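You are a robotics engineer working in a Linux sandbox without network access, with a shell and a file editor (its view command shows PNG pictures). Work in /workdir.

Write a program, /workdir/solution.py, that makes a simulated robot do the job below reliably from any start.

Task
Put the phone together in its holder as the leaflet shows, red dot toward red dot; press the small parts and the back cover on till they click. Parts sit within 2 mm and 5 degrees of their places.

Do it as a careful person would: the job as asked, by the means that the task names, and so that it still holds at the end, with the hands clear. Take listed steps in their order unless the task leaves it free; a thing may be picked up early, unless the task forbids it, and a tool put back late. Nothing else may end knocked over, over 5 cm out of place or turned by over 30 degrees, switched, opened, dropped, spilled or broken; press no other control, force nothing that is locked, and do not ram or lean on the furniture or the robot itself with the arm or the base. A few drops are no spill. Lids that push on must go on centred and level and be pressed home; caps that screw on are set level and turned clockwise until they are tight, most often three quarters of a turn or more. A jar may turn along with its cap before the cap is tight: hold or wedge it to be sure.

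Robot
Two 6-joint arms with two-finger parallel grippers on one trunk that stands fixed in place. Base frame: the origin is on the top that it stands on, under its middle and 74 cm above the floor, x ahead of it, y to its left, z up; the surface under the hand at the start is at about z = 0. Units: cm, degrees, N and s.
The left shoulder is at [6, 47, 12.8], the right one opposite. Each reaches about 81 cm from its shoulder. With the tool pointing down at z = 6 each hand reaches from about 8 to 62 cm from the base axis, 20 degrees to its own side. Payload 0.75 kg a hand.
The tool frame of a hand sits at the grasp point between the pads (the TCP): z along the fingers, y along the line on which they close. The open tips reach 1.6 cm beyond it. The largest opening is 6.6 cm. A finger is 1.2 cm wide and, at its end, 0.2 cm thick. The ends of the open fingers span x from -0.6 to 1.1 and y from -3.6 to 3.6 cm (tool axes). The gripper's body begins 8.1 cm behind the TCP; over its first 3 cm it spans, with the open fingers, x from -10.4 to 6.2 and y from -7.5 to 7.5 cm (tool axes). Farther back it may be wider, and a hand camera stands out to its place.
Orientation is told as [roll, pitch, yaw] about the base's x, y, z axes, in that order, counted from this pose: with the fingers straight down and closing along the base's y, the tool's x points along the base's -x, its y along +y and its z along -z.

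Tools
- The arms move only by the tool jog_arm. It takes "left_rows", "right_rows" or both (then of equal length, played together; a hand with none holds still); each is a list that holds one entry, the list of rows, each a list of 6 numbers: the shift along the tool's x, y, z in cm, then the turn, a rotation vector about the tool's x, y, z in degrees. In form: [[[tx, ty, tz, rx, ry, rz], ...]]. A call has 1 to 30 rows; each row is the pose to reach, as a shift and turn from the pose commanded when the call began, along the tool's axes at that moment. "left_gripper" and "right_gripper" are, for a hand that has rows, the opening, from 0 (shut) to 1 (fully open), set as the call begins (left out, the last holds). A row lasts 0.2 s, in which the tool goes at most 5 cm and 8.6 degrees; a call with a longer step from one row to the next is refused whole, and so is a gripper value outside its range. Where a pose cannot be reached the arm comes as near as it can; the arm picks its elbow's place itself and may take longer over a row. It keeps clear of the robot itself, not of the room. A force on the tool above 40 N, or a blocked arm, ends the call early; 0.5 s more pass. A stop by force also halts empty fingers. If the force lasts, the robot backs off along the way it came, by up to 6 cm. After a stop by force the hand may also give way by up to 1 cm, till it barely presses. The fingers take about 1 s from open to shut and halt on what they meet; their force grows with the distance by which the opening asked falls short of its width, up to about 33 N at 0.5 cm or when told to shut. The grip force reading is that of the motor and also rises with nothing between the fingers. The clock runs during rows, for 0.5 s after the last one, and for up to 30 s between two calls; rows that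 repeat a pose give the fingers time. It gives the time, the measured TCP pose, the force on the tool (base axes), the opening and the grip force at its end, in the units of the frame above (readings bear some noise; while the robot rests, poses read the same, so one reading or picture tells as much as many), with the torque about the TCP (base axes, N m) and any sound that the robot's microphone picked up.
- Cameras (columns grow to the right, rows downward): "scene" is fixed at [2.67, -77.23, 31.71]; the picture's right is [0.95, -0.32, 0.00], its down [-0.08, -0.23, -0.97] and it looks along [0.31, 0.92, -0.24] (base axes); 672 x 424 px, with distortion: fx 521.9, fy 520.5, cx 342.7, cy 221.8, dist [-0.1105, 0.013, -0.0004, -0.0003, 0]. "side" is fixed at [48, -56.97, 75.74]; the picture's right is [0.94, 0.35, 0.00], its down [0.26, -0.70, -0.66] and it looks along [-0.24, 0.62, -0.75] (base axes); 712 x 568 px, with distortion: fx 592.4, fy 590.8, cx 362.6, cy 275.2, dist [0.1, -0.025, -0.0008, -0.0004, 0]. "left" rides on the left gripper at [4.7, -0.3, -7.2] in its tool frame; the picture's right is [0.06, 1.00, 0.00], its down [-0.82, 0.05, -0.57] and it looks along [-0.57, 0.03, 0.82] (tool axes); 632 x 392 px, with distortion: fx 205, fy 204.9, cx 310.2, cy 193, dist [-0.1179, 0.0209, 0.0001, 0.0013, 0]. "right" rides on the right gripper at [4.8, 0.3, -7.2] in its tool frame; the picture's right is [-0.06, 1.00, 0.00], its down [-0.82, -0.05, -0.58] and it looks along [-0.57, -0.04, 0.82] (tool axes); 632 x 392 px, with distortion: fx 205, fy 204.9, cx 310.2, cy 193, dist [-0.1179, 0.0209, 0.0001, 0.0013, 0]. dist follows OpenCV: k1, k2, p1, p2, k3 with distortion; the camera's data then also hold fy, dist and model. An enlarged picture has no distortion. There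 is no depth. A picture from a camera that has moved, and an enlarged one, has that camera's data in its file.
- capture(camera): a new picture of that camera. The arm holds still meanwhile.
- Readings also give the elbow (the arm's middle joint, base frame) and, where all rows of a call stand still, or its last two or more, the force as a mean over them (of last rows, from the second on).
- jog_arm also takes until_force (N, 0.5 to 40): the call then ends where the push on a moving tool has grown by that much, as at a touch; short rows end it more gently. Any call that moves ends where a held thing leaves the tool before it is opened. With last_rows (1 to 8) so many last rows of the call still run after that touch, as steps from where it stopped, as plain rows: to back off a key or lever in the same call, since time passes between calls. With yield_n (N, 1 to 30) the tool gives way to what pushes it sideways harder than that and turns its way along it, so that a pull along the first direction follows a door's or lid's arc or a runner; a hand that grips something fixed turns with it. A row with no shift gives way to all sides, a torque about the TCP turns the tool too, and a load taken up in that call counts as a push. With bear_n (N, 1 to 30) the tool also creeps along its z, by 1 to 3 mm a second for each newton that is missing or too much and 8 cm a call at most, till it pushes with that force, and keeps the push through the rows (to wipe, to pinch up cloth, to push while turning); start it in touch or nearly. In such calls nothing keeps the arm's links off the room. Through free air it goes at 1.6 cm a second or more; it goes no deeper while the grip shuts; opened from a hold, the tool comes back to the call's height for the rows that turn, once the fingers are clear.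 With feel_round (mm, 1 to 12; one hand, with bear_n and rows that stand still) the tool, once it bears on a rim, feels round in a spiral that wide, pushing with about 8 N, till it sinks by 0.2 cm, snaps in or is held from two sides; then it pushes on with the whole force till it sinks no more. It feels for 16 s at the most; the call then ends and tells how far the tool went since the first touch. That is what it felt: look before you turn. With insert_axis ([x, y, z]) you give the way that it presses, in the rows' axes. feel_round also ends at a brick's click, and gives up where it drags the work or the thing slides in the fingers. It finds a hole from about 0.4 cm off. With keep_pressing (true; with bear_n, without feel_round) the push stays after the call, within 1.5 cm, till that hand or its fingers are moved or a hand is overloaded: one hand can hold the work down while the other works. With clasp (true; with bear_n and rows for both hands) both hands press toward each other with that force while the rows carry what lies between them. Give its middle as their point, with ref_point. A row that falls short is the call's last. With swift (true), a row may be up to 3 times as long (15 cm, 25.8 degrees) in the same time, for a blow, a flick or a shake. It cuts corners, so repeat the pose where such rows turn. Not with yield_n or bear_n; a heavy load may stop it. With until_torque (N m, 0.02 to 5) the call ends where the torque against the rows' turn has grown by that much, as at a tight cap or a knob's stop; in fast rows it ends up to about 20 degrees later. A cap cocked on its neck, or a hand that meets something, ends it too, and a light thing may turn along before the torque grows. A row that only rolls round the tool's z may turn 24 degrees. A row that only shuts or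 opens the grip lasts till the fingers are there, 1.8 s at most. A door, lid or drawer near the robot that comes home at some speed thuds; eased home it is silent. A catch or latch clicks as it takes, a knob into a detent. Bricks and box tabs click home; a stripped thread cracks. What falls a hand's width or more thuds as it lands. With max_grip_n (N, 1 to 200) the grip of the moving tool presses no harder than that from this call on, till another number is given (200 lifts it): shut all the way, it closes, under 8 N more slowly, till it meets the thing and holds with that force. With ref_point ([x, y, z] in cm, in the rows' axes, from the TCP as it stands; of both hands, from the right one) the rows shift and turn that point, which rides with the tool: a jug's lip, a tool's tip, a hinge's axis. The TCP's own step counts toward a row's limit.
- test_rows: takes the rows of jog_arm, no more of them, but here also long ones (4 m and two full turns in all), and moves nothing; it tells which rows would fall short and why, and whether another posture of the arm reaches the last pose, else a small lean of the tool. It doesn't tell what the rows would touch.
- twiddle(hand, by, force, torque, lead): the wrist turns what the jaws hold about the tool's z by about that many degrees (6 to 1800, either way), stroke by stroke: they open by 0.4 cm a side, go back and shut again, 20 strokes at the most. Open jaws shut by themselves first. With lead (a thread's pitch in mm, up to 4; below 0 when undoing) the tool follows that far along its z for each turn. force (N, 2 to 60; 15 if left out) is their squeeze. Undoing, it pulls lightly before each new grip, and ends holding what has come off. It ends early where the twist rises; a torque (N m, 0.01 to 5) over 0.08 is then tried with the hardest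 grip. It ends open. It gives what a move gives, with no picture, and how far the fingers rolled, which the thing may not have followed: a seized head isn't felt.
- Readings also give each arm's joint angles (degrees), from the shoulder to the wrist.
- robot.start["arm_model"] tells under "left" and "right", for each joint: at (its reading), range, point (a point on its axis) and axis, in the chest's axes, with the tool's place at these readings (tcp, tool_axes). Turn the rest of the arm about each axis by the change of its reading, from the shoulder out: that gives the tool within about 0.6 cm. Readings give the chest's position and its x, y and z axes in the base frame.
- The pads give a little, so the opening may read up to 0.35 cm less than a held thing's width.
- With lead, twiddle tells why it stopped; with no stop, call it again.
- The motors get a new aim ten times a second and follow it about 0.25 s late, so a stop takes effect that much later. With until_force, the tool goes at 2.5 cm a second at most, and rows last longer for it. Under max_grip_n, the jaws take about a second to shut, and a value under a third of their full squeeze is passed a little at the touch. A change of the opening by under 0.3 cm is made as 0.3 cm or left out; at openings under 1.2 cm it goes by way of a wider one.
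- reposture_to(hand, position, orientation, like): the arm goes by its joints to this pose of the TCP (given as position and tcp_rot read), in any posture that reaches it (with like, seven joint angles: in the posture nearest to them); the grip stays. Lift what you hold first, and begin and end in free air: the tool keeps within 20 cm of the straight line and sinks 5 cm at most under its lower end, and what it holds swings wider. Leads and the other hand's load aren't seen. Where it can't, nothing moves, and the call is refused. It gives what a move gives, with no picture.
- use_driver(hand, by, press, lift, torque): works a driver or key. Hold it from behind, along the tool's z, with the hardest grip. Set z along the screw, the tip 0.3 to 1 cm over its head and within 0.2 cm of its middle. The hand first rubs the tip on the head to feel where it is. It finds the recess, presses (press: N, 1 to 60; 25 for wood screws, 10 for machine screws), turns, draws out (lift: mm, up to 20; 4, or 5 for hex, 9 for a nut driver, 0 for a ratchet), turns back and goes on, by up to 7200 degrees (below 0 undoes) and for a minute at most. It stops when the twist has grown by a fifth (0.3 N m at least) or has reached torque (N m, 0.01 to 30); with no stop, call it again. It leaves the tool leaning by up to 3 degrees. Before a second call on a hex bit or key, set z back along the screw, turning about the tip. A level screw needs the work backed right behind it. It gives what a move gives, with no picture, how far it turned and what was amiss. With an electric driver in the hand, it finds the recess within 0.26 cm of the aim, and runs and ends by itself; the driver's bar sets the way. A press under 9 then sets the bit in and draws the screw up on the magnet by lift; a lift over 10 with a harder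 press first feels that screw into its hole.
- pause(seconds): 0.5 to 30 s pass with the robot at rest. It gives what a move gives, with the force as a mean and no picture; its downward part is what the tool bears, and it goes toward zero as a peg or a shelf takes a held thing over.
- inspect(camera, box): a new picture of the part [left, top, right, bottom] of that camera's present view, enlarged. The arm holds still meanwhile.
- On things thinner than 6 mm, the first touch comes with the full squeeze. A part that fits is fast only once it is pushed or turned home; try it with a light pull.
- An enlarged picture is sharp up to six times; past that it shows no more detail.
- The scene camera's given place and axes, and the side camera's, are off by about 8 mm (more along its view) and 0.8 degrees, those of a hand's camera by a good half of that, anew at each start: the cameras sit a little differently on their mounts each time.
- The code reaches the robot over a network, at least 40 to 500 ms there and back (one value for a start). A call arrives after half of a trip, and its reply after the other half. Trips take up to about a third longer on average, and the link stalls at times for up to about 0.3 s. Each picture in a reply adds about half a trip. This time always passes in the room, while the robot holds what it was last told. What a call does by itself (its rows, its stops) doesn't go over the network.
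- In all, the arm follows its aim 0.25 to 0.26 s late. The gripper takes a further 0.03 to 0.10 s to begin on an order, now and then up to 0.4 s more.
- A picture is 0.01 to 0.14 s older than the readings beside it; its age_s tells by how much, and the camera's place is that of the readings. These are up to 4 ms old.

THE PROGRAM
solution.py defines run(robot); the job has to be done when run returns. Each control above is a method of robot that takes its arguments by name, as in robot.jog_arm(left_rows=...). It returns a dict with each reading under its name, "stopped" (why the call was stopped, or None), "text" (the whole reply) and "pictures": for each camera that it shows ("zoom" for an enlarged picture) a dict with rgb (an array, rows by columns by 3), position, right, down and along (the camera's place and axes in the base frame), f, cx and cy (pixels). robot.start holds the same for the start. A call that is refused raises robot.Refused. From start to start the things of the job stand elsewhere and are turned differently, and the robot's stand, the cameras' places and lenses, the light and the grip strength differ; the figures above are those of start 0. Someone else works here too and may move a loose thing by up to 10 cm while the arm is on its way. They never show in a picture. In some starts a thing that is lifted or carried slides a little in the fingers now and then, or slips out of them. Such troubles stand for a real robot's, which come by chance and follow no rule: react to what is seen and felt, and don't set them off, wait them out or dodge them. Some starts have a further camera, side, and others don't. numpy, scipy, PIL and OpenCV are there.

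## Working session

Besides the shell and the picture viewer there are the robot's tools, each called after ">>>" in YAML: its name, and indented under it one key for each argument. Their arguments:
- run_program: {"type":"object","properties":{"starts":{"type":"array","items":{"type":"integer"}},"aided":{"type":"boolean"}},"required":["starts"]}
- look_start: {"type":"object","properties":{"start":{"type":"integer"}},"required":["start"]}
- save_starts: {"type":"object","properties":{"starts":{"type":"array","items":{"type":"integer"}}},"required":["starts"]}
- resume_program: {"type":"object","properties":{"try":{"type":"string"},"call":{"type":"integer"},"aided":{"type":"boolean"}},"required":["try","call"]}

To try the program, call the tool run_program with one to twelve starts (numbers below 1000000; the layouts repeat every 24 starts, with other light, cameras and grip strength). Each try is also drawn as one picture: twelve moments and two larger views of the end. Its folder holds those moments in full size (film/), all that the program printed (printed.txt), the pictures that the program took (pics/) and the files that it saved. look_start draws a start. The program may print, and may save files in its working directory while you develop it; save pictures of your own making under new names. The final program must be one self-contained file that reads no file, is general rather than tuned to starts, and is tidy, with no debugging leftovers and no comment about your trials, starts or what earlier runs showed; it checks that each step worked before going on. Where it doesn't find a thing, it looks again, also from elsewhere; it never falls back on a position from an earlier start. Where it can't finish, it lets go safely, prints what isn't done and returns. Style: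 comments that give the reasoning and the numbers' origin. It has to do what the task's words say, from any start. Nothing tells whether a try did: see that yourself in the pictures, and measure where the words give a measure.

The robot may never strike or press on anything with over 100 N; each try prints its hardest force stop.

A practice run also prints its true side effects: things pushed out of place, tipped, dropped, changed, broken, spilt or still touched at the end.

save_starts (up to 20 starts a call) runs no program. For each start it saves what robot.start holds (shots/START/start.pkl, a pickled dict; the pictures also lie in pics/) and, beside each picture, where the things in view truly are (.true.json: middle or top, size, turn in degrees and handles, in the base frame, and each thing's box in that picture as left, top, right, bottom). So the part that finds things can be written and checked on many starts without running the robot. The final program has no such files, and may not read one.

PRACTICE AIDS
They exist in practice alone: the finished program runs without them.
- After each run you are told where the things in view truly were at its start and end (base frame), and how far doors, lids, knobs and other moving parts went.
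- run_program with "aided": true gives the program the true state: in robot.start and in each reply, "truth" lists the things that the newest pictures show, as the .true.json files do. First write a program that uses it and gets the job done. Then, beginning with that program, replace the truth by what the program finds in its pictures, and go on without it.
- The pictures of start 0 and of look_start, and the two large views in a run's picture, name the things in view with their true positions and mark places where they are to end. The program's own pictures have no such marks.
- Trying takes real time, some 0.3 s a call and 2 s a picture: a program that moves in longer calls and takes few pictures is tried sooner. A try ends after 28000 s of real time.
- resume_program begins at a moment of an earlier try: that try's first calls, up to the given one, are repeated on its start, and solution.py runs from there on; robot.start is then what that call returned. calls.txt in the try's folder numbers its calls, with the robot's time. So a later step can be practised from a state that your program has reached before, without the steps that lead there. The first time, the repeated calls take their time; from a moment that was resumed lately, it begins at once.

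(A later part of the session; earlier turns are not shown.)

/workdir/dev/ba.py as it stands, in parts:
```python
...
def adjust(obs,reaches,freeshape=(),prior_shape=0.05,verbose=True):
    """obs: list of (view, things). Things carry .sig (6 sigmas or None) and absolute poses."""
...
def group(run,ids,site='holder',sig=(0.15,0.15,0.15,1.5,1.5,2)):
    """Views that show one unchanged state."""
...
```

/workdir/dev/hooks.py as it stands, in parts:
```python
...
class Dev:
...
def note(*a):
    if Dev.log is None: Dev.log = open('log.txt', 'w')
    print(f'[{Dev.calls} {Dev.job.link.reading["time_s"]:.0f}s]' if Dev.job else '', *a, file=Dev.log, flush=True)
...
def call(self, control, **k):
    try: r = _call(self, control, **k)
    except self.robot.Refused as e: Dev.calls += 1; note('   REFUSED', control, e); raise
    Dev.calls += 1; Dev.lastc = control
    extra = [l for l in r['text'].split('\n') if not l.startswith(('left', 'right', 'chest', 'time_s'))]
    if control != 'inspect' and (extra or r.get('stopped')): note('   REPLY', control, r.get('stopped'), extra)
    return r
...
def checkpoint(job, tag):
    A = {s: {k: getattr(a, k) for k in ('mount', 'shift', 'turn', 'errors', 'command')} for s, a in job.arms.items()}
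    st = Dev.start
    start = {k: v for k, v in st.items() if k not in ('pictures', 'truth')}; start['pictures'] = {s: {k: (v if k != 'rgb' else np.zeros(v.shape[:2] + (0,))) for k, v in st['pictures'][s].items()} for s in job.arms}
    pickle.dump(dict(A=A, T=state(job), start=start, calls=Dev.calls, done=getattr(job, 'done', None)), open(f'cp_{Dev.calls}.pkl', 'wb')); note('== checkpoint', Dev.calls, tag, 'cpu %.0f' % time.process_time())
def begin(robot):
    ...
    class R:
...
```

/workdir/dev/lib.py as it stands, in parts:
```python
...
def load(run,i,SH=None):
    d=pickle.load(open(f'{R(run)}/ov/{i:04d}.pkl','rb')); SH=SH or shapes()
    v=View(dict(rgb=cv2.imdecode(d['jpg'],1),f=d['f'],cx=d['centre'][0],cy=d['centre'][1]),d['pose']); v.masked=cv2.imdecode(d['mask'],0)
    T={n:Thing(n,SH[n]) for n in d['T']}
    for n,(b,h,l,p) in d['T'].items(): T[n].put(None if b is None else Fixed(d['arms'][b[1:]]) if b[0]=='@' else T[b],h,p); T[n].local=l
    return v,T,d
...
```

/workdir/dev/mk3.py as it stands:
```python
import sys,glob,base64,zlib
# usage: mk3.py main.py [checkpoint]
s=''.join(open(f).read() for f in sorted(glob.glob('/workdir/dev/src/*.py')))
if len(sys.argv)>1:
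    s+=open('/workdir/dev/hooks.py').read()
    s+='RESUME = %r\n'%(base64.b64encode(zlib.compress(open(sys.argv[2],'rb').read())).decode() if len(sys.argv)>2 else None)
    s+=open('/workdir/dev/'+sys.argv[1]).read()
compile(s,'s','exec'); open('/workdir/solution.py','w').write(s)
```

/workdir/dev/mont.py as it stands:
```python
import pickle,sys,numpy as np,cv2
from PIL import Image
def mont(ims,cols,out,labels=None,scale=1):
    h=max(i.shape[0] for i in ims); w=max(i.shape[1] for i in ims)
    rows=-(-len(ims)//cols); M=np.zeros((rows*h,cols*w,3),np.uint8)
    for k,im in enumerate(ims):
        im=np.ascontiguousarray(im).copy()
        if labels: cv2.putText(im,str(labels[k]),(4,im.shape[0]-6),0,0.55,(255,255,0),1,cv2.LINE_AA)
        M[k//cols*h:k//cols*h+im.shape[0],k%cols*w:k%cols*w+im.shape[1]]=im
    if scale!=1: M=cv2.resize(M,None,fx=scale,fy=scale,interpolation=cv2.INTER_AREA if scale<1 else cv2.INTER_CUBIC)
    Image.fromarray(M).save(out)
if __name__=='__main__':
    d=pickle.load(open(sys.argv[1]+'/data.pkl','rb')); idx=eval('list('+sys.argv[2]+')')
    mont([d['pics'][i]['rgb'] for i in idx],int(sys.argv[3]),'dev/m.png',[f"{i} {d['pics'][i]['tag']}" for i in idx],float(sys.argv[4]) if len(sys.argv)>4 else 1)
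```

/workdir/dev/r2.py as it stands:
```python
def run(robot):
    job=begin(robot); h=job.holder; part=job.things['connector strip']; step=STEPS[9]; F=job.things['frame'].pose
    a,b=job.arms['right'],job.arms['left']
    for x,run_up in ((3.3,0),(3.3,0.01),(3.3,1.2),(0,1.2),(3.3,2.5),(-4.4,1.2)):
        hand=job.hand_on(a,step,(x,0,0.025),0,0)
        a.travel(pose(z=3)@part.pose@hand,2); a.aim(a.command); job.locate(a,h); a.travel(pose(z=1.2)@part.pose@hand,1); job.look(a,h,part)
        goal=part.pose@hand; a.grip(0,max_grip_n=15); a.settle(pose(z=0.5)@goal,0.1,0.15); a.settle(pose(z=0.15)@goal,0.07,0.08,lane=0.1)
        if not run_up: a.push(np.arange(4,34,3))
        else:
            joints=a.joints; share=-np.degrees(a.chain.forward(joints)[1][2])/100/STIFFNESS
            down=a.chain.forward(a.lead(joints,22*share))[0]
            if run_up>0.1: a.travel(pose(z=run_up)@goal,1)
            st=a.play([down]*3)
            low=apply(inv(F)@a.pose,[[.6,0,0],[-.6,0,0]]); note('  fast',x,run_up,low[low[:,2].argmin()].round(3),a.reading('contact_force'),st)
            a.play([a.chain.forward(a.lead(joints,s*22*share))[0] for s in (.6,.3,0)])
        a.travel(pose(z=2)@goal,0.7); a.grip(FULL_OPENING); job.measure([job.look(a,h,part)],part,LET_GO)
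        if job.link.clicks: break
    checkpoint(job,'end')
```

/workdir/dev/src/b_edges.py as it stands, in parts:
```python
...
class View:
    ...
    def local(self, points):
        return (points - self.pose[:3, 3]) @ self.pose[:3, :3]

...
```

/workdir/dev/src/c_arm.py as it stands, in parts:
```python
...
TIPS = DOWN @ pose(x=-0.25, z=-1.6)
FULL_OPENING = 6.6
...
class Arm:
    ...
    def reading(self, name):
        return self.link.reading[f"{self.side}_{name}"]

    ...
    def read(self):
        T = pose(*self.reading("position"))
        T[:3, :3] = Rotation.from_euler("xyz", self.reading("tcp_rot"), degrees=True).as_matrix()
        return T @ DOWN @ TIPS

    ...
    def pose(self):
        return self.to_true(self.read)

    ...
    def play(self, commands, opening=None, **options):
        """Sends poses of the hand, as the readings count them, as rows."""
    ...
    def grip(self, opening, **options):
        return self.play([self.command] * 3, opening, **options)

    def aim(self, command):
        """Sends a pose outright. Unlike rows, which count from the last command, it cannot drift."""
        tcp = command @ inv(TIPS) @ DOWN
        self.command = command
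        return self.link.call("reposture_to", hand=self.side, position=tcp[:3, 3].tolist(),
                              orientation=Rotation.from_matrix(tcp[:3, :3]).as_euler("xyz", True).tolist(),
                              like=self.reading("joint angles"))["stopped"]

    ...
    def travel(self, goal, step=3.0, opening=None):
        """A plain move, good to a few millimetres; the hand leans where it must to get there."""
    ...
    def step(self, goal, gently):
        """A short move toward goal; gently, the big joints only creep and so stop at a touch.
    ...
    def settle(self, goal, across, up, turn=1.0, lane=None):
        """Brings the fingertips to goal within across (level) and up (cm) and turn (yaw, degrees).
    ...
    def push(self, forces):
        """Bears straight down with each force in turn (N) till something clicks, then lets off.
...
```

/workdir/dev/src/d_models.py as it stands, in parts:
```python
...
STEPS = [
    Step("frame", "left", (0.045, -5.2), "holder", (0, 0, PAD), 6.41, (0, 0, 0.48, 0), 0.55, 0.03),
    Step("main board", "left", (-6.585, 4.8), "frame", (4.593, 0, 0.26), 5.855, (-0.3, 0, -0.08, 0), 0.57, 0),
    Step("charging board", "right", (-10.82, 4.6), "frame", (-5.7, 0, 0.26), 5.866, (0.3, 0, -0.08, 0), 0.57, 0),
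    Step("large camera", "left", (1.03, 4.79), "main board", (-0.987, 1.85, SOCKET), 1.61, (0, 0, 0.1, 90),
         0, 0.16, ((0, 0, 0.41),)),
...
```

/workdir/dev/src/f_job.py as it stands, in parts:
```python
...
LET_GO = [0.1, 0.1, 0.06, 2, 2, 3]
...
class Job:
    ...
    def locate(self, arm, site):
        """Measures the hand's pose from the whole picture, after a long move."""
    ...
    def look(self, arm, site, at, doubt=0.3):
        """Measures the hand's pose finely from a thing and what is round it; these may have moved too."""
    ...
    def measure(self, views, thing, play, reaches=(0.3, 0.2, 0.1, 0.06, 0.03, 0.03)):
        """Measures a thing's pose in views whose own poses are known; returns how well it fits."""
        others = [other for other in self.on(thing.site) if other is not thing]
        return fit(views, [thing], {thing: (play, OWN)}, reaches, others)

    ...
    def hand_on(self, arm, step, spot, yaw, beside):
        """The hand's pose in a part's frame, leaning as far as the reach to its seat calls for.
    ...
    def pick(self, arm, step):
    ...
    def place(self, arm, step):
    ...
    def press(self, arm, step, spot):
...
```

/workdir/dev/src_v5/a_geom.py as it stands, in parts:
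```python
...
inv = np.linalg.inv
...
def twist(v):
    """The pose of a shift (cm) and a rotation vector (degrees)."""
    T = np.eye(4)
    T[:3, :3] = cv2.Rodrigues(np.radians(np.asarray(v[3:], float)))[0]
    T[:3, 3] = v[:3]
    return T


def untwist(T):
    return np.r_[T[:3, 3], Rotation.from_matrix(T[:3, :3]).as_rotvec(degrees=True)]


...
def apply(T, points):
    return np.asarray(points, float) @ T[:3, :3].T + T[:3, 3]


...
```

>>> resume_program:
  try: "063_start0"
  call: 1034

```text
start 0: the program crashed; ended at 1765 s after 63 calls; force stops 0; side effects: none; picture: runs/070_start0/film.png
truly, at the start (base frame, cm): phone frame middle [28.1, 29.3, 1.8], turned -79.0 degrees; main board middle [36.6, 37.7, 1.5], turned -79.0 degrees; charging board middle [33.8, -10.2, 1.6], turned -84.0 degrees; phone battery middle [25.6, -30.5, 1.6], turned -84.0 degrees; large camera middle [38.1, 30.3, 1.6], turned -79.0 degrees; small camera middle [39.1, 24.8, 1.6], turned -79.0 degrees; loudspeaker middle [32.0, -15.8, 1.6], turned -84.0 degrees; vibration motor middle [36.8, -15.3, 1.6], turned -84.0 degrees; board shield middle [37.8, -25.9, 1.4], turned -84.0 degrees; connector strip middle [33.0, -26.3, 1.3], turned -84.0 degrees; back cover middle [24.2, -16.8, 1.5], turned -84.0 degrees; blue parts board middle [30.3, -21.4, 0.7], turned -84.0 degrees; blue parts board middle [33.2, 30.4, 0.7], turned -79.0 degrees; leaflet middle [62.0, 4.0, 13.3], turned -87.0 degrees
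truly, at the end (base frame, cm): phone frame middle [28.9, 8.5, 2.4], turned -90.0 degrees; main board middle [28.9, 3.8, 2.4], turned -90.0 degrees; charging board middle [28.9, 14.1, 2.4], turned -90.0 degrees; phone battery middle [28.9, 9.5, 2.5], turned -90.0 degrees; large camera middle [30.8, 4.8, 2.6], turned -88.0 degrees; small camera middle [30.8, 2.9, 2.6], turned -90.0 degrees; loudspeaker middle [27.5, 14.1, 2.5], turned -90.0 degrees; vibration motor middle [30.5, 14.0, 2.5], turned -90.0 degrees; board shield middle [27.3, 4.2, 2.5], turned -90.0 degrees; connector strip middle [29.2, 9.5, 2.7], turned -91.0 degrees; back cover middle [24.1, -16.8, 1.5], turned -85.0 degrees; blue parts board middle [33.2, 30.4, 0.7], turned -79.0 degrees; blue parts board middle [30.2, -21.5, 0.7], turned -85.0 degrees; leaflet middle [62.0, 4.0, 13.3], turned -87.0 degrees
Traceback (most recent call last):
  File "solution.py", line 1137, in run
    st=a.play([down]*3)
  File "solution.py", line 1090, in play
    r = _play(self, commands, *a, **k)
  File "solution.py", line 507, in play
    return self.link.call("jog_arm", **options)["stopped"]
           ~~~~~~~~~~~~~~^^^^^^^^^^^^^^^^^^^^^^
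  File "solution.py", line 1052, in call
    try: r = _call(self, control, **k)
             ~~~~~^^^^^^^^^^^^^^^^^^^^
  File "solution.py", line 374, in call
    reply = getattr(self.robot, control)(**arguments)
Refused: row 1 steps farther than a row can; nothing moved
```

```bash
cd /workdir/dev; grep -E "push|fast|heard:|measure" ../runs/070_start0/log.txt | cut -c1-300
```

```text
[1058 1702s]      push False from [29.31  7.01  2.91] (0 -5 -15|10) (-1 -7 -14|7) (-1 -6 -16|11) (-1 -7 -16|14) (0 -6 -17|18) (0 -6 -17|18) (0 -6 -18|22) (0 -6 -19|27) (0 -6 -20|30) (0 -6 -20|33) (-3 -3 2|-0)
[1062 1707s]   measure connector strip in frame 3 share 0.99 off [-0.01 -0.03  0.01 -0.01  0.51  0.07] local [-1.11  0.27  0.75]
[1075 1730s]   fast 3.3 0.01 [2.28 0.28 0.69] [-1.6, -4.5, 22.8] None
[1080 1736s]   measure connector strip in frame 7 share 0.99 off [ 0.04 -0.02  0.    0.08  0.55 -1.32] local [-1.05  0.27  0.74]
```

```bash
cd /workdir/dev; tail -22 ../runs/070_start0/log.txt | cut -c1-260; tail -4 ../runs/070_start0/calls.txt | cut -c1-900
```

```text
[1060 1706s]   grip (6.6,) {} 6.61 0.0
[1062 1707s]   look right holder 2 share 0.91 shift [ 0.11  0.32 -0.1 ] turn [-0.66 -1.34  2.89] z 4.54 | fram 0.90 [0 3 0] | main 0.80 [ 4 -1  1] | char 0.71 [ 4 -1  0] | conn 0.99 [-1 -3  1]
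[1062 1707s]   measure connector strip in frame 3 share 0.99 off [-0.01 -0.03  0.01 -0.01  0.51  0.07] local [-1.11  0.27  0.75]
[1066 1711s]   locate right holder True 4 share 0.81 shift [ 0.1   0.32 -0.08] turn [-0.64 -1.24  2.89]
[1069 1714s]   look right holder 5 share 0.89 shift [ 0.12  0.31 -0.08] turn [-0.71 -1.35  2.93] z 3.79 | fram 0.88 [0 3 0] | main 0.78 [4 0 2] | char 0.66 [4 0 0] | conn 0.99 [-1 -3  1]
[1070 1719s]   grip (0,) {'max_grip_n': 15} 0.0 17.1
[1071 1720s]   settle True 1 calls [0.1  0.15] {} z 3.30 miss [0.01 0.   0.04] [-0.3 -0.2  0. ] F [0.9, 1.3, 2.2]
[1071 1720s]         trace j(-5 -16 65) r(1 0 3)
[1074 1728s]   settle True 3 calls [0.07 0.08] {'lane': 0.1} z 2.95 miss [ 0.01 -0.01  0.02] [-0.1 -0.1 -0.1] F [-0.9, -1.1, 0.4]
[1074 1728s]         trace r(1 0 38) p(3 -3 23) p(-1 -14 5) r(0 0 1)
[1075 1730s]   fast 3.3 0.01 [2.28 0.28 0.69] [-1.6, -4.5, 22.8] None
[1078 1735s]   grip (6.6,) {} 6.57 0.1
[1080 1736s]   look right holder 6 share 0.91 shift [ 0.14  0.32 -0.12] turn [-0.76 -1.4   2.89] z 4.55 | fram 0.88 [0 3 0] | main 0.83 [ 5 -2  1] | char 0.73 [4 0 1] | conn 0.99 [  4  -2 -13]
[1080 1736s]   measure connector strip in frame 7 share 0.99 off [ 0.04 -0.02  0.    0.08  0.55 -1.32] local [-1.05  0.27  0.74]
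[1084 1740s]   locate right holder True 8 share 0.80 shift [ 0.11  0.32 -0.06] turn [-0.61 -1.29  2.92]
[1087 1744s]   look right holder 9 share 0.89 shift [ 0.12  0.31 -0.09] turn [-0.7  -1.37  3.02] z 3.63 | fram 0.87 [0 3 0] | main 0.75 [ 5 -2  0] | char 0.65 [ 4 -1  1] | conn 0.98 [  4  -2 -13]
[1088 1748s]   grip (0,) {'max_grip_n': 15} 0.0 13.7
[1090 1750s]   settle True 2 calls [0.1  0.15] {} z 3.29 miss [ 0.03 -0.02  0.01] [-0.2  0.1  0. ] F [1.0, 2.8, 2.5]
[1090 1750s]         trace j(-7 -30 41) r(4 4 16) r(3 -1 1)
[1095 1763s]   settle True 5 calls [0.07 0.08] {'lane': 0.1} z 2.94 miss [ 0.06 -0.01  0.02] [-0.1  0.   0. ] F [1.0, 2.8, 0.7]
[1095 1763s]         trace r(3 -1 36) p(4 -3 27) p(5 -7 17) p(6 -9 13) r(9 0 2) r(5 -1 2)
[1097 1765s]    REFUSED jog_arm row 1 steps farther than a row can; nothing moved
1093 1761.4 s pause
1094 1762.3 s reposture_to
1095 1763.2 s reposture_to
1096 1764.8 s jog_arm
```

```bash
cd /workdir/dev; sed -i -e 's/st=a.play(\[down\]\*3)/st=a.play([down]*3,swift=True)/' -e 's/((3.3,0),(3.3,0.01),(3.3,1.2),(0,1.2),(3.3,2.5),(-4.4,1.2))/((3.3,1.0),(0,1.0),(-4.0,1.0),(3.8,1.0),(0,2.5))/' r2.py; python3 mk3.py r2.py ../runs/063_start0/cp_1034.pkl
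```

```text
(no output)
```

>>> resume_program:
  try: "063_start0"
  call: 1034

```text
start 0: the program ran to its end; ended at 1866 s after 121 calls; force stops 0; side effects: none; picture: runs/071_start0/film.png
truly, at the start (base frame, cm): phone frame middle [28.1, 29.3, 1.8], turned -79.0 degrees; main board middle [36.6, 37.7, 1.5], turned -79.0 degrees; charging board middle [33.8, -10.2, 1.6], turned -84.0 degrees; phone battery middle [25.6, -30.5, 1.6], turned -84.0 degrees; large camera middle [38.1, 30.3, 1.6], turned -79.0 degrees; small camera middle [39.1, 24.8, 1.6], turned -79.0 degrees; loudspeaker middle [32.0, -15.8, 1.6], turned -84.0 degrees; vibration motor middle [36.8, -15.3, 1.6], turned -84.0 degrees; board shield middle [37.8, -25.9, 1.4], turned -84.0 degrees; connector strip middle [33.0, -26.3, 1.3], turned -84.0 degrees; back cover middle [24.2, -16.8, 1.5], turned -84.0 degrees; blue parts board middle [30.3, -21.4, 0.7], turned -84.0 degrees; blue parts board middle [33.2, 30.4, 0.7], turned -79.0 degrees; leaflet middle [62.0, 4.0, 13.3], turned -87.0 degrees
truly, at the end (base frame, cm): phone frame middle [28.9, 8.5, 2.4], turned -90.0 degrees; main board middle [29.0, 4.0, 2.4], turned -90.0 degrees; charging board middle [29.0, 14.2, 2.4], turned -90.0 degrees; phone battery middle [29.0, 9.7, 2.5], turned -90.0 degrees; large camera middle [30.8, 5.0, 2.6], turned -88.0 degrees; small camera middle [30.8, 3.1, 2.6], turned -90.0 degrees; loudspeaker middle [27.6, 14.2, 2.5], turned -90.0 degrees; vibration motor middle [30.6, 14.2, 2.5], turned -90.0 degrees; board shield middle [27.4, 4.3, 2.5], turned -90.0 degrees; connector strip middle [28.3, 9.6, 2.7], turned -77.0 degrees; back cover middle [24.1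, -16.8, 1.5], turned -85.0 degrees; blue parts board middle [33.2, 30.4, 0.7], turned -79.0 degrees; blue parts board middle [30.2, -21.5, 0.7], turned -85.0 degrees; leaflet middle [62.0, 4.0, 13.3], turned -87.0 degrees
```

```bash
cd /workdir/dev; grep -E "push|fast|heard:|measure" ../runs/071_start0/log.txt | cut -c1-300
```

```text
[1048 1689s]   fast 3.3 1.0 [2.59 0.16 0.69] [-3.5, -6.7, 21.9] None
[1053 1696s]   measure connector strip in frame 3 share 1.00 off [ 0.01  0.05  0.    0.1   0.52 -2.47] local [-1.08  0.34  0.74]
[1074 1729s]   fast 0 1.0 [-0.6   0.26  0.65] [0.6, -0.2, 28.7] None
[1079 1736s]   measure connector strip in frame 7 share 0.98 off [-0.11  0.03  0.02 -0.03  0.44 -0.67] local [-1.2   0.33  0.76]
[1094 1759s]   fast -4.0 1.0 [-4.63  0.17  0.64] [1.3, 3.3, 22.5] None
[1099 1765s]   measure connector strip in frame 11 share 1.00 off [-0.09  0.03  0.01  0.01  1.17 -0.71] local [-1.18  0.32  0.75]
[1123 1806s]   fast 3.8 1.0 [3.15 0.1  0.61] [1.3, 3.0, 23.3] None
[1128 1812s]   measure connector strip in frame 15 share 0.29 off [-0.06  0.02  0.02  0.11  1.96 -0.35] local [-1.16  0.31  0.76]
[1150 1859s]   fast 0 2.5 [-0.78  0.24  0.58] [-5.1, -13.4, 25.2] None
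[1155 1866s]   measure connector strip in frame 19 share 0.36 off [-0.01  0.02  0.03 -0.1   3.09 -0.34] local [-1.11  0.31  0.77]
```

```bash
cd /workdir/dev; cat > b2.py <<'E'
from ba import *
for i in list(range(8,20,2))+list(range(22,34,2))+list(range(36,48,2)):
    obs=group('068',[i,i+1]); T={t.name:t for t in obs[0][1]}
    for n,t in T.items(): t.sig=(.03,.03,.01,.1,.1,.5) if n not in('holder',) else None
    S=T['connector strip']; S.sig=(.15,.15,.15,2,3,2)
    F=T['frame']; F.local=F.local@pose(z=0.058)
    for n,z in (('main board',.05),('charging board',.05),('battery',.05)): T[n].local=T[n].local@pose(z=z)
    S.local=S.local@pose(z=0.0)
    if i in (24,26,28): S.local=S.local@pose(4)@twist([0,0,-.1,0,4,0])@pose(-4)
    st=adjust(obs,(.3,.2,.15,.12,.1,.07,.05,.04,.03,.03),verbose=False)
    L=inv(T['battery'].pose)@S.pose; B=inv(F.pose)@T['battery'].pose; L=inv(F.pose)@S.pose
    d=pickle.load(open(f"{R('068')}/ov/{i:04d}.pkl",'rb'))
    print(i,d['tag'],'+x',apply(L,[4.06,0,0]),'-x',apply(L,[-4.06,0,0]),'roll %.1f'%untwist(L)[3],'batt z %.3f'%B[2,3],'share %.2f'%np.vstack([v for k,v in st.items() if k[0]=='connector strip'])[:,1].mean())
E
python3 b2.py
```

```text
8 free +x [2.98  0.26  0.784] -x [-5.14   0.208  0.756] roll 0.0 batt z 0.260 share 0.80
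10 f1 +x [2.931 0.224 0.682] -x [-5.188  0.228  0.655] roll 0.1 batt z 0.258 share 0.80
12 f4 +x [2.935 0.226 0.676] -x [-5.185  0.218  0.659] roll 0.0 batt z 0.257 share 0.79
14 f15 +x [2.997 0.222 0.676] -x [-5.123  0.203  0.662] roll 0.0 batt z 0.258 share 0.79
16 f35 +x [3.002 0.222 0.673] -x [-5.118  0.203  0.661] roll 0.0 batt z 0.259 share 0.79
18 after +x [3.042 0.205 0.782] -x [-5.078  0.265  0.782] roll -0.0 batt z 0.257 share 0.91
22 free +x [3.076 0.195 0.756] -x [-5.044  0.269  0.755] roll 2.7 batt z 0.249 share 0.91
24 f1 +x [3.067 0.171 0.692] -x [-5.036  0.374  1.184] roll 2.0 batt z 0.249 share 0.83
26 f4 +x [3.04  0.113 0.668] -x [-5.06   0.484  1.091] roll 1.1 batt z 0.250 share 0.88
28 f15 +x [3.061 0.14  0.658] -x [-5.046  0.439  1.016] roll 2.7 batt z 0.250 share 0.86
30 f35 +x [3.075 0.144 0.651] -x [-5.036  0.421  0.927] roll 2.6 batt z 0.249 share 0.86
32 after +x [3.028 0.15  0.782] -x [-5.087  0.428  0.782] roll -0.0 batt z 0.259 share 0.89
36 free +x [3.026 0.146 0.783] -x [-5.089  0.426  0.78 ] roll 0.1 batt z 0.261 share 0.81
38 f1 +x [2.966 0.192 0.76 ] -x [-5.151  0.373  0.687] roll 0.1 batt z 0.261 share 0.79
40 f4 +x [3.019 0.184 0.678] -x [-5.099  0.322  0.654] roll 0.1 batt z 0.260 share 0.80
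42 f15 +x [3.033 0.18  0.676] -x [-5.086  0.31   0.658] roll 0.1 batt z 0.261 share 0.80
44 f35 +x [3.038 0.181 0.671] -x [-5.081  0.308  0.658] roll 0.1 batt z 0.260 share 0.77
46 after +x [3.029 0.146 0.784] -x [-5.089  0.337  0.781] roll 0.1 batt z 0.260 share 0.92
```

```bash
cd /workdir/dev; cat > r2.py <<'E'
def run(robot):
    job=begin(robot); h=job.holder; part=job.things['connector strip']; step=STEPS[9]; F=job.things['frame'].pose
    a,b=job.arms['right'],job.arms['left']
    for x,mode in ((3.6,'hard'),(3.6,'bear'),(3.6,'feel'),(0,'feel')):
        hand=job.hand_on(a,step,(x,0,0.025),0,0)
        a.travel(pose(z=3)@part.pose@hand,2); a.aim(a.command); job.locate(a,h); a.travel(pose(z=1.2)@part.pose@hand,1); job.look(a,h,part)
        goal=part.pose@hand; a.grip(0,max_grip_n=15); a.settle(pose(z=0.5)@goal,0.1,0.15); a.settle(pose(z=0.12)@goal,0.07,0.08,lane=0.1)
        if mode=='hard': a.push([1,2,3,4,6,10,15,20,25,30,34,38,42,46,50,55])
        else:
            ax=(inv(a.read@inv(TIPS))[:3,:3]@[0,0,-1]).tolist()
            k=dict(bear_n=30) if mode=='bear' else dict(bear_n=25,feel_round=1.5,insert_axis=ax)
            st=a.play([a.command]*(30 if mode=='bear' else 3),**k)
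            low=apply(inv(F)@a.pose,[[.6,0,0],[-.6,0,0]]); note('  mode',mode,x,low[low[:,2].argmin()].round(3),a.reading('contact_force'),st)
        a.aim(a.read); a.travel(pose(z=2)@goal,0.7); a.grip(FULL_OPENING); job.measure([job.look(a,h,part)],part,LET_GO)
        if job.link.clicks: break
    checkpoint(job,'end')
E
python3 mk3.py r2.py ../runs/063_start0/cp_1034.pkl
```

```text
(no output)
```

>>> resume_program:
  try: "063_start0"
  call: 1034

```text
start 0: the program ran to its end; ended at 1870 s after 101 calls; force stops 1, the hardest at 41 N; side effects: none; picture: runs/072_start0/film.png
truly, at the start (base frame, cm): phone frame middle [28.1, 29.3, 1.8], turned -79.0 degrees; main board middle [36.6, 37.7, 1.5], turned -79.0 degrees; charging board middle [33.8, -10.2, 1.6], turned -84.0 degrees; phone battery middle [25.6, -30.5, 1.6], turned -84.0 degrees; large camera middle [38.1, 30.3, 1.6], turned -79.0 degrees; small camera middle [39.1, 24.8, 1.6], turned -79.0 degrees; loudspeaker middle [32.0, -15.8, 1.6], turned -84.0 degrees; vibration motor middle [36.8, -15.3, 1.6], turned -84.0 degrees; board shield middle [37.8, -25.9, 1.4], turned -84.0 degrees; connector strip middle [33.0, -26.3, 1.3], turned -84.0 degrees; back cover middle [24.2, -16.8, 1.5], turned -84.0 degrees; blue parts board middle [30.3, -21.4, 0.7], turned -84.0 degrees; blue parts board middle [33.2, 30.4, 0.7], turned -79.0 degrees; leaflet middle [62.0, 4.0, 13.3], turned -87.0 degrees
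truly, at the end (base frame, cm): phone frame middle [28.9, 8.5, 2.4], turned -90.0 degrees; main board middle [28.9, 3.8, 2.4], turned -90.0 degrees; charging board middle [28.9, 14.1, 2.4], turned -90.0 degrees; phone battery middle [28.9, 9.5, 2.5], turned -90.0 degrees; large camera middle [30.7, 4.8, 2.6], turned -88.0 degrees; small camera middle [30.7, 2.9, 2.6], turned -90.0 degrees; loudspeaker middle [27.5, 14.1, 2.5], turned -90.0 degrees; vibration motor middle [30.5, 14.0, 2.5], turned -90.0 degrees; board shield middle [27.3, 4.2, 2.5], turned -90.0 degrees; connector strip middle [29.2, 9.5, 2.7], turned -91.0 degrees; back cover middle [24.1, -16.8, 1.5], turned -85.0 degrees; blue parts board middle [33.2, 30.4, 0.7], turned -79.0 degrees; blue parts board middle [30.2, -21.5, 0.7], turned -85.0 degrees; leaflet middle [62.0, 4.0, 13.3], turned -87.0 degrees
```

```bash
cd /workdir/dev; grep -E "push|mode|REPLY|measure" ../runs/072_start0/log.txt | grep -v "None \['heard', 'pictures'\]" | cut -c1-400
```

```text
[1069 1724s]    REPLY jog_arm stopped in row 2 (right hand): the force on the tool passed its limit at 41 N (the readings are from after the stop); the commanded pose is now the measured one ['stops so far: 1, the hardest at 41 N', 'stopped in row 2 (right hand): the force on the tool passed its limit at 41 N (the readings are from after the stop); the commanded pose is now the measured one']
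[1070 1725s]    REPLY jog_arm None ['stops so far: 1, the hardest at 41 N']
[1070 1725s]      push False from [29.31  6.71  2.91] (2 3 -9|3) (-1 -6 -9|2) (-2 -9 -11|5) (-1 -7 -15|7) (-1 -8 -15|8) (-1 -7 -17|10) (-1 -8 -18|16) (-1 -8 -19|20) (-2 -8 -20|26) (-1 -6 -20|35) (-1 -5 -21|36) (-1 -6 -21|36) (-5 -9 -10|2) (51 137 659|-2)
[1071 1726s]    REPLY reposture_to None ['stops so far: 1, the hardest at 41 N']
[1072 1728s]    REPLY jog_arm None ['stops so far: 1, the hardest at 41 N']
[1073 1731s]    REPLY jog_arm None ['stops so far: 1, the hardest at 41 N']
[1074 1732s]    REPLY pause None ['stops so far: 1, the hardest at 41 N']
[1075 1732s]   measure connector strip in frame 3 share 1.00 off [ 0.01  0.01  0.01  0.06  0.5  -0.12] local [-1.08  0.31  0.75]
[1076 1734s]    REPLY jog_arm None ['stops so far: 1, the hardest at 41 N']
[1077 1735s]    REPLY reposture_to None ['stops so far: 1, the hardest at 41 N']
[1078 1736s]    REPLY pause None ['stops so far: 1, the hardest at 41 N']
[1080 1738s]    REPLY jog_arm None ['stops so far: 1, the hardest at 41 N']
[1081 1739s]    REPLY pause None ['stops so far: 1, the hardest at 41 N']
[1083 1744s]    REPLY jog_arm None ['stops so far: 1, the hardest at 41 N']
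[1084 1745s]    REPLY reposture_to None ['stops so far: 1, the hardest at 41 N']
[1085 1746s]    REPLY reposture_to None ['stops so far: 1, the hardest at 41 N']
[1086 1750s]    REPLY pause None ['stops so far: 1, the hardest at 41 N']
[1087 1750s]    REPLY reposture_to None ['stops so far: 1, the hardest at 41 N']
[1088 1754s]    REPLY pause None ['stops so far: 1, the hardest at 41 N']
[1089 1758s]    REPLY pause None ['stops so far: 1, the hardest at 41 N']
[1090 1762s]    REPLY pause None ['stops so far: 1, the hardest at 41 N']
[1091 1762s]    REPLY reposture_to None ['stops so far: 1, the hardest at 41 N']
[1092 1766s]    REPLY pause None ['stops so far: 1, the hardest at 41 N']
[1093 1773s]    REPLY jog_arm None ['stops so far: 1, the hardest at 41 N']
[1093 1773s]   mode bear 3.6 [2.18 0.52 0.62] [-6.8, -15.0, 30.7] None
[1094 1774s]    REPLY reposture_to None ['stops so far: 1, the hardest at 41 N']
[1095 1776s]    REPLY jog_arm None ['stops so far: 1, the hardest at 41 N']
[1096 1778s]    REPLY jog_arm None ['stops so far: 1, the hardest at 41 N']
[1097 1780s]    REPLY pause None ['stops so far: 1, the hardest at 41 N']
[1098 1780s]   measure connector strip in frame 7 share 0.99 off [0.03 0.   0.   0.07 0.5  0.15] local [-1.06  0.3   0.74]
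[1099 1782s]    REPLY jog_arm None ['stops so far: 1, the hardest at 41 N']
[1100 1782s]    REPLY reposture_to None ['stops so far: 1, the hardest at 41 N']
[1101 1784s]    REPLY pause None ['stops so far: 1, the hardest at 41 N']
[1103 1786s]    REPLY jog_arm None ['stops so far: 1, the hardest at 41 N']
[1104 1787s]    REPLY pause None ['stops so far: 1, the hardest at 41 N']
[1106 1792s]    REPLY jog_arm None ['stops so far: 1, the hardest at 41 N']
[1107 1793s]    REPLY reposture_to None ['stops so far: 1, the hardest at 41 N']
[1108 1796s]    REPLY pause None ['stops so far: 1, the hardest at 41 N']
[1109 1797s]    REPLY reposture_to None ['stops so far: 1, the hardest at 41 N']
[1110 1798s]    REPLY reposture_to None ['stops so far: 1, the hardest at 41 N']
[1111 1816s]    REPLY jog_arm None ['the right tool went since the first touch: [-0.04, 0.0, -0.05]', 'stops so far: 1, the hardest at 41 N']
[1111 1816s]   mode feel 3.6 [2.42 0.39 0.68] [-0.9, -3.9, 6.5] None
[1112 1817s]    REPLY reposture_to None ['stops so far: 1, the hardest at 41 N']
[1113 1819s]    REPLY jog_arm None ['stops so far: 1, the hardest at 41 N']
[1114 1821s]    REPLY jog_arm None ['stops so far: 1, the hardest at 41 N']
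[1115 1822s]    REPLY pause None ['stops so far: 1, the hardest at 41 N']
[1116 1822s]   measure connector strip in frame 11 share 0.98 off [ 0.03  0.01  0.    0.1   0.5  -0.75] local [-1.07  0.3   0.74]
[1117 1824s]    REPLY jog_arm None ['stops so far: 1, the hardest at 41 N']
[1118 1825s]    REPLY reposture_to None ['stops so far: 1, the hardest at 41 N']
[1119 1826s]    REPLY pause None ['stops so far: 1, the hardest at 41 N']
[1121 1828s]    REPLY jog_arm None ['stops so far: 1, the hardest at 41 N']
[1122 1830s]    REPLY pause None ['stops so far: 1, the hardest at 41 N']
[1124 1834s]    REPLY jog_arm None ['stops so far: 1, the hardest at 41 N']
[1125 1835s]    REPLY reposture_to None ['stops so far: 1, the hardest at 41 N']
[1126 1839s]    REPLY pause None ['stops so far: 1, the hardest at 41 N']
[1127 1840s]    REPLY reposture_to None ['stops so far: 1, the hardest at 41 N']
[1128 1841s]    REPLY reposture_to None ['stops so far: 1, the hardest at 41 N']
[1129 1845s]    REPLY pause None ['stops so far: 1, the hardest at 41 N']
[1130 1862s]    REPLY jog_arm None ['the right tool went since the first touch: [-0.01, -0.09, 0.01]', 'stops so far: 1, the hardest at 41 N']
[1130 1862s]   mode feel 0 [-1.18  0.35  0.7 ] [-1.9, -4.2, 6.4] None
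[1131 1863s]    REPLY reposture_to None ['stops so far: 1, the hardest at 41 N']
[1132 1865s]    REPLY jog_arm None ['stops so far: 1, the hardest at 41 N']
[1133 1868s]    REPLY jog_arm None ['stops so far: 1, the hardest at 41 N']
[1134 1870s]    REPLY pause None ['stops so far: 1, the hardest at 41 N']
[1135 1870s]   measure connector strip in frame 15 share 0.98 off [ 0.05 -0.02  0.01  0.08  0.65 -0.61] local [-1.04  0.27  0.75]
```

```bash
cd /workdir/dev; grep -E "push|heard:|measure (conn|back).* in frame|checkpoint" ../runs/058_start0/log.txt | cut -c1-200; tail -8 ../runs/058_start0/log.txt | cut -c1-300; ls ../runs/058_start0/ov | tail -1; python3 - <<'E'
import pickle,glob
for f in sorted(glob.glob('/workdir/runs/058_start0/ov/*.pkl')):
    d=pickle.load(open(f,'rb')); print(int(f[-8:-4]),d['calls'],d['tag'][:4],end=' | ')
E
```

```text
[908 1502s] == checkpoint 908 pick connector strip cpu 0
[941 1561s] == checkpoint 941 place connector strip cpu 1
[990 1623s]   measure connector strip in frame 20 share 0.38 off [ 0.01  0.04  0.   -0.33  0.12 -1.45] local [-1.09  0.34  0.74]
[990 1623s] == checkpoint 990 press connector strip cpu 1
[1016 1661s]      push False from [29.31  6.27  2.9 ] (-2 -8 -16|4) (-2 -8 -17|9) (-2 -6 -19|14) (-2 -6 -19|13) (-2 -7 -20|17) (-2 -7 -21|22) (-4 -6 -20|26) (-4 -5 -20|25) (-4 -5 -21|31) (-4 -4 -21|36
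[1020 1666s]   measure connector strip in frame 24 share 0.51 off [ 0.01 -0.   -0.   -0.76 -0.42 -0.98] local [-1.08  0.29  0.74]
[1020 1666s] == checkpoint 1020 press connector strip cpu 2
[1051 1714s]      push False from [29.17 14.35  3.05] (-1 0 -14|9) (-2 0 -14|8) (-3 -1 -16|10) (-4 0 -17|15) (-4 0 -17|19) (-4 0 -17|18) (-5 0 -18|25) (-5 0 -18|26) (-6 0 -19|28) (-6 0 -19|30) (-4 -7 
[1055 1720s]   measure connector strip in frame 28 share 0.43 off [ 0.03 -0.02 -0.01 -0.42 -1.08 -0.36] local [-1.06  0.28  0.73]
[1055 1720s] == checkpoint 1055 pick back cover cpu 3
[1106 1804s] == checkpoint 1106 place back cover cpu 4
[1151 1880s]   measure back cover in frame 49 share 0.95 off [0.02 0.01 0.08 0.13 0.09 0.16] local [0.02 0.01 1.  ]
[1151 1880s] == checkpoint 1151 press back cover cpu 5
[1170 1920s]    REPLY jog_arm None ['heard: snap, pop']
[1171 1921s]    REPLY jog_arm None ['heard: pop']
[1171 1921s]      push True from [28.95  9.29  3.36] (-3 -6 -13|4) (-3 -6 -15|8) (-3 -6 -17|14) (-3 -7 -17|14) (-4 -8 -18|16) (-4 -8 -19|19) (-3 -5 -27|21) (-5 -3 -8|0)
[1172 1923s]    REPLY jog_arm None ['heard: snap']
[1175 1926s]   measure back cover in frame 52 share 0.95 off [ 0.01 -0.    0.15  0.11  0.11  0.13] local [ 0.01 -0.    0.99]
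[1175 1926s] == checkpoint 1175 end cpu 5
[1171 1921s]    REPLY jog_arm None ['heard: pop']
[1171 1921s]      push True from [28.95  9.29  3.36] (-3 -6 -13|4) (-3 -6 -15|8) (-3 -6 -17|14) (-3 -7 -17|14) (-4 -8 -18|16) (-4 -8 -19|19) (-3 -5 -27|21) (-5 -3 -8|0)
[1172 1923s]    REPLY jog_arm None ['heard: snap']
[1173 1925s]   grip (6.6,) {} 6.57 0.0
[1175 1926s]   look right holder 51 share 0.93 shift [ 0.    0.29 -0.11] turn [-0.6  -1.36  2.89] z 5.33 | fram 0.00 [0 0 0] | main 0.00 [0 0 0] | char 0.00 [0 0 0] | back 0.95 [1 0 1]
[1175 1926s]   measure back cover in frame 52 share 0.95 off [ 0.01 -0.    0.15  0.11  0.11  0.13] local [ 0.01 -0.    0.99]
[1175 1926s] pressed True
[1175 1926s] == checkpoint 1175 end cpu 5
0052.pkl
0 913 loca | 1 916 look | 2 916 meas | 3 921 look | 4 932 look | 5 938 look | 6 941 meas | 7 946 loca | 8 949 meas | 9 949 look | 10 953 meas | 11 953 look | 12 962 meas | 13 962 look | 14 969 meas | 15 969 look | 16 980 meas | 17 980 look | 18 986 look | 19 990 look | 20 990 meas | 21 995 loca | 22 998 look | 23 1020 look | 24 1020 meas | 25 1025 loca | 26 1028 look | 27 1055 look | 28 1055 meas | 29 1059 loca | 30 1062 look | 31 1067 loca | 32 1070 look | 33 1070 meas | 34 1076 look | 35 1091 look | 36 1099 look | 37 1103 look | 38 1106 meas | 39 1115 meas | 40 1115 look | 41 1121 meas | 42 1121 look | 43 1125 meas | 44 1125 look | 45 1130 meas | 46 1130 look | 47 1133 look | 48 1151 look | 49 1151 meas | 50 1154 look | 51 1175 look | 52 1175 meas | 
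```

```bash
cd /workdir/dev; cat > t7.py <<'E'
from lib import *
from mont import mont
ims=[]
for i in (19,27,48,51):
    v,T,d=load('058',i); im=(255*(v.rgb/255)**.55).astype('u1'); cv2.putText(im,str(i),(14,14),0,.5,(255,255,0)); ims.append(im)
mont(ims,2,'m.png',None,1.3)
E
python3 t7.py
```

```text
(no output)
```

View /workdir/dev/m.png

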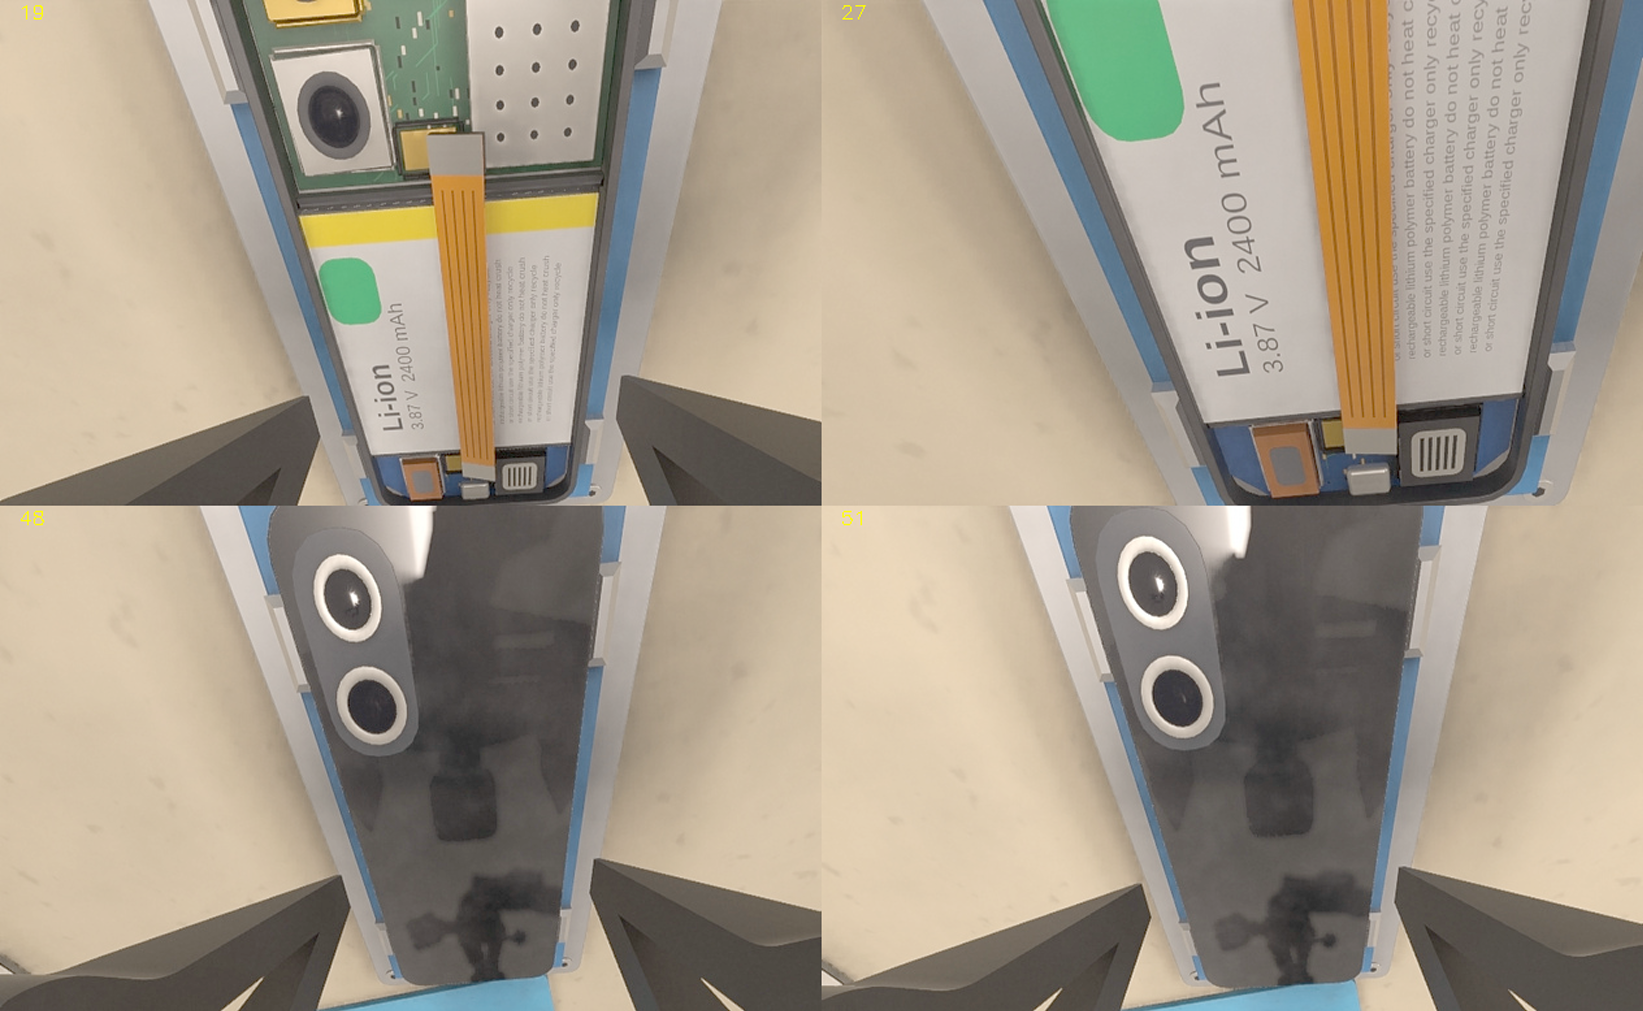

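```bash
cd /workdir/dev; sed -i "s/if not l.startswith(('left', 'right', 'chest', 'time_s'))/if not l.startswith(('left', 'right', 'chest', 'time_s', 'stops so far'))/" hooks.py; cat > r2.py <<'E'
def run(robot):
    job=begin(robot); h=job.holder; part=job.things['connector strip']; step=STEPS[9]
    a,b=job.arms['right'],job.arms['left']; step.place=(-1.06,0.28,0.66,180)
    note('picked',job.pick(a,step)); checkpoint(job,'in hand')
    note('placed',job.place(a,step)); checkpoint(job,'laid')
    for x in (0,-3.6,3.6):
        note('pressed',job.press(a,step,(x,0,0.025))); checkpoint(job,'end')
        if job.link.clicks: break
E
python3 mk3.py r2.py ../runs/057_start0/cp_908.pkl
```

```text
(no output)
```

>>> resume_program:
  try: "057_start0"
  call: 908

```text
start 0: the program ran to its end; ended at 1793 s after 197 calls; force stops 0; side effects: none; picture: runs/073_start0/film.png
truly, at the start (base frame, cm): phone frame middle [28.1, 29.3, 1.8], turned -79.0 degrees; main board middle [36.6, 37.7, 1.5], turned -79.0 degrees; charging board middle [33.8, -10.2, 1.6], turned -84.0 degrees; phone battery middle [25.6, -30.5, 1.6], turned -84.0 degrees; large camera middle [38.1, 30.3, 1.6], turned -79.0 degrees; small camera middle [39.1, 24.8, 1.6], turned -79.0 degrees; loudspeaker middle [32.0, -15.8, 1.6], turned -84.0 degrees; vibration motor middle [36.8, -15.3, 1.6], turned -84.0 degrees; board shield middle [37.8, -25.9, 1.4], turned -84.0 degrees; connector strip middle [33.0, -26.3, 1.3], turned -84.0 degrees; back cover middle [24.2, -16.8, 1.5], turned -84.0 degrees; blue parts board middle [30.3, -21.4, 0.7], turned -84.0 degrees; blue parts board middle [33.2, 30.4, 0.7], turned -79.0 degrees; leaflet middle [62.0, 4.0, 13.3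], turned -87.0 degrees
truly, at the end (base frame, cm): phone frame middle [28.9, 8.5, 2.4], turned -90.0 degrees; main board middle [28.9, 3.8, 2.4], turned -90.0 degrees; charging board middle [28.9, 14.1, 2.4], turned -90.0 degrees; phone battery middle [28.8, 9.5, 2.5], turned -90.0 degrees; large camera middle [30.7, 4.8, 2.6], turned -88.0 degrees; small camera middle [30.7, 2.9, 2.6], turned -90.0 degrees; loudspeaker middle [27.4, 14.0, 2.5], turned -90.0 degrees; vibration motor middle [30.5, 14.0, 2.5], turned -90.0 degrees; board shield middle [27.3, 4.2, 2.5], turned -90.0 degrees; connector strip middle [29.1, 9.5, 2.7], turned 90.0 degrees; back cover middle [24.2, -16.8, 1.5], turned -84.0 degrees; blue parts board middle [33.2, 30.4, 0.7], turned -79.0 degrees; leaflet middle [62.0, 4.0, 13.3], turned -87.0 degrees; blue parts board middle [30.2, -21.4, 0.7], turned -84.0 degrees
```

```bash
cd /workdir/dev; grep -E "push|mode|REPLY|measure.*frame|checkp" ../runs/073_start0/log.txt | grep -v "None \['heard', 'pictures'\]" | cut -c1-400
```

```text
[944 1563s] == checkpoint 944 in hand cpu 1
[1001 1644s]   measure connector strip in frame 20 share 0.98 off [ 0.04 -0.02  0.02 -0.04 -0.54  0.01] local [-1.1   0.3   0.76]
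[1001 1644s] == checkpoint 1001 laid cpu 2
[1032 1686s]      push False from [29.23 10.35  2.96] (-4 -5 -7|5) (-5 -5 -12|9) (-1 -6 -11|14) (-1 -6 -11|14) (-1 -6 -12|18) (-1 -5 -13|22) (0 -4 -13|25) (0 -4 -14|26) (0 -4 -15|32) (0 -4 -15|35) (-3 -2 -6|2)
[1036 1691s]   measure connector strip in frame 23 share 0.99 off [-0.02  0.01  0.01 -0.07 -0.62 -0.12] local [-1.04  0.27  0.75]
[1036 1691s] == checkpoint 1036 end cpu 2
[1068 1734s]      push False from [29.28  6.77  2.85] (0 -1 -2|5) (-1 0 -8|10) (-1 0 -9|12) (-1 -1 -9|15) (-1 -1 -10|18) (-1 -1 -11|20) (-1 0 -12|27) (-1 0 -12|25) (-1 -1 -13|32) (-1 0 -13|37) (-3 -7 11|-1)
[1072 1739s]   measure connector strip in frame 27 share 0.98 off [ 0.01  0.03  0.01 -0.09 -0.51 -1.09] local [-1.07  0.25  0.75]
[1072 1739s] == checkpoint 1072 end cpu 2
[1101 1788s]      push False from [29.07 13.86  3.11] (0 -4 -17|5) (0 -3 -19|11) (-1 -5 -19|9) (-1 -5 -21|13) (-1 -5 -20|15) (-2 -5 -21|19) (-4 -5 -25|21) (-4 -5 -25|22) (-5 -4 -26|29) (-5 -5 -26|30) (-4 -4 -16|2)
[1105 1793s]   measure connector strip in frame 31 share 1.00 off [ 0.02  0.03 -0.    0.07 -0.48  0.  ] local [-1.08  0.25  0.74]
[1105 1793s] == checkpoint 1105 end cpu 3
```

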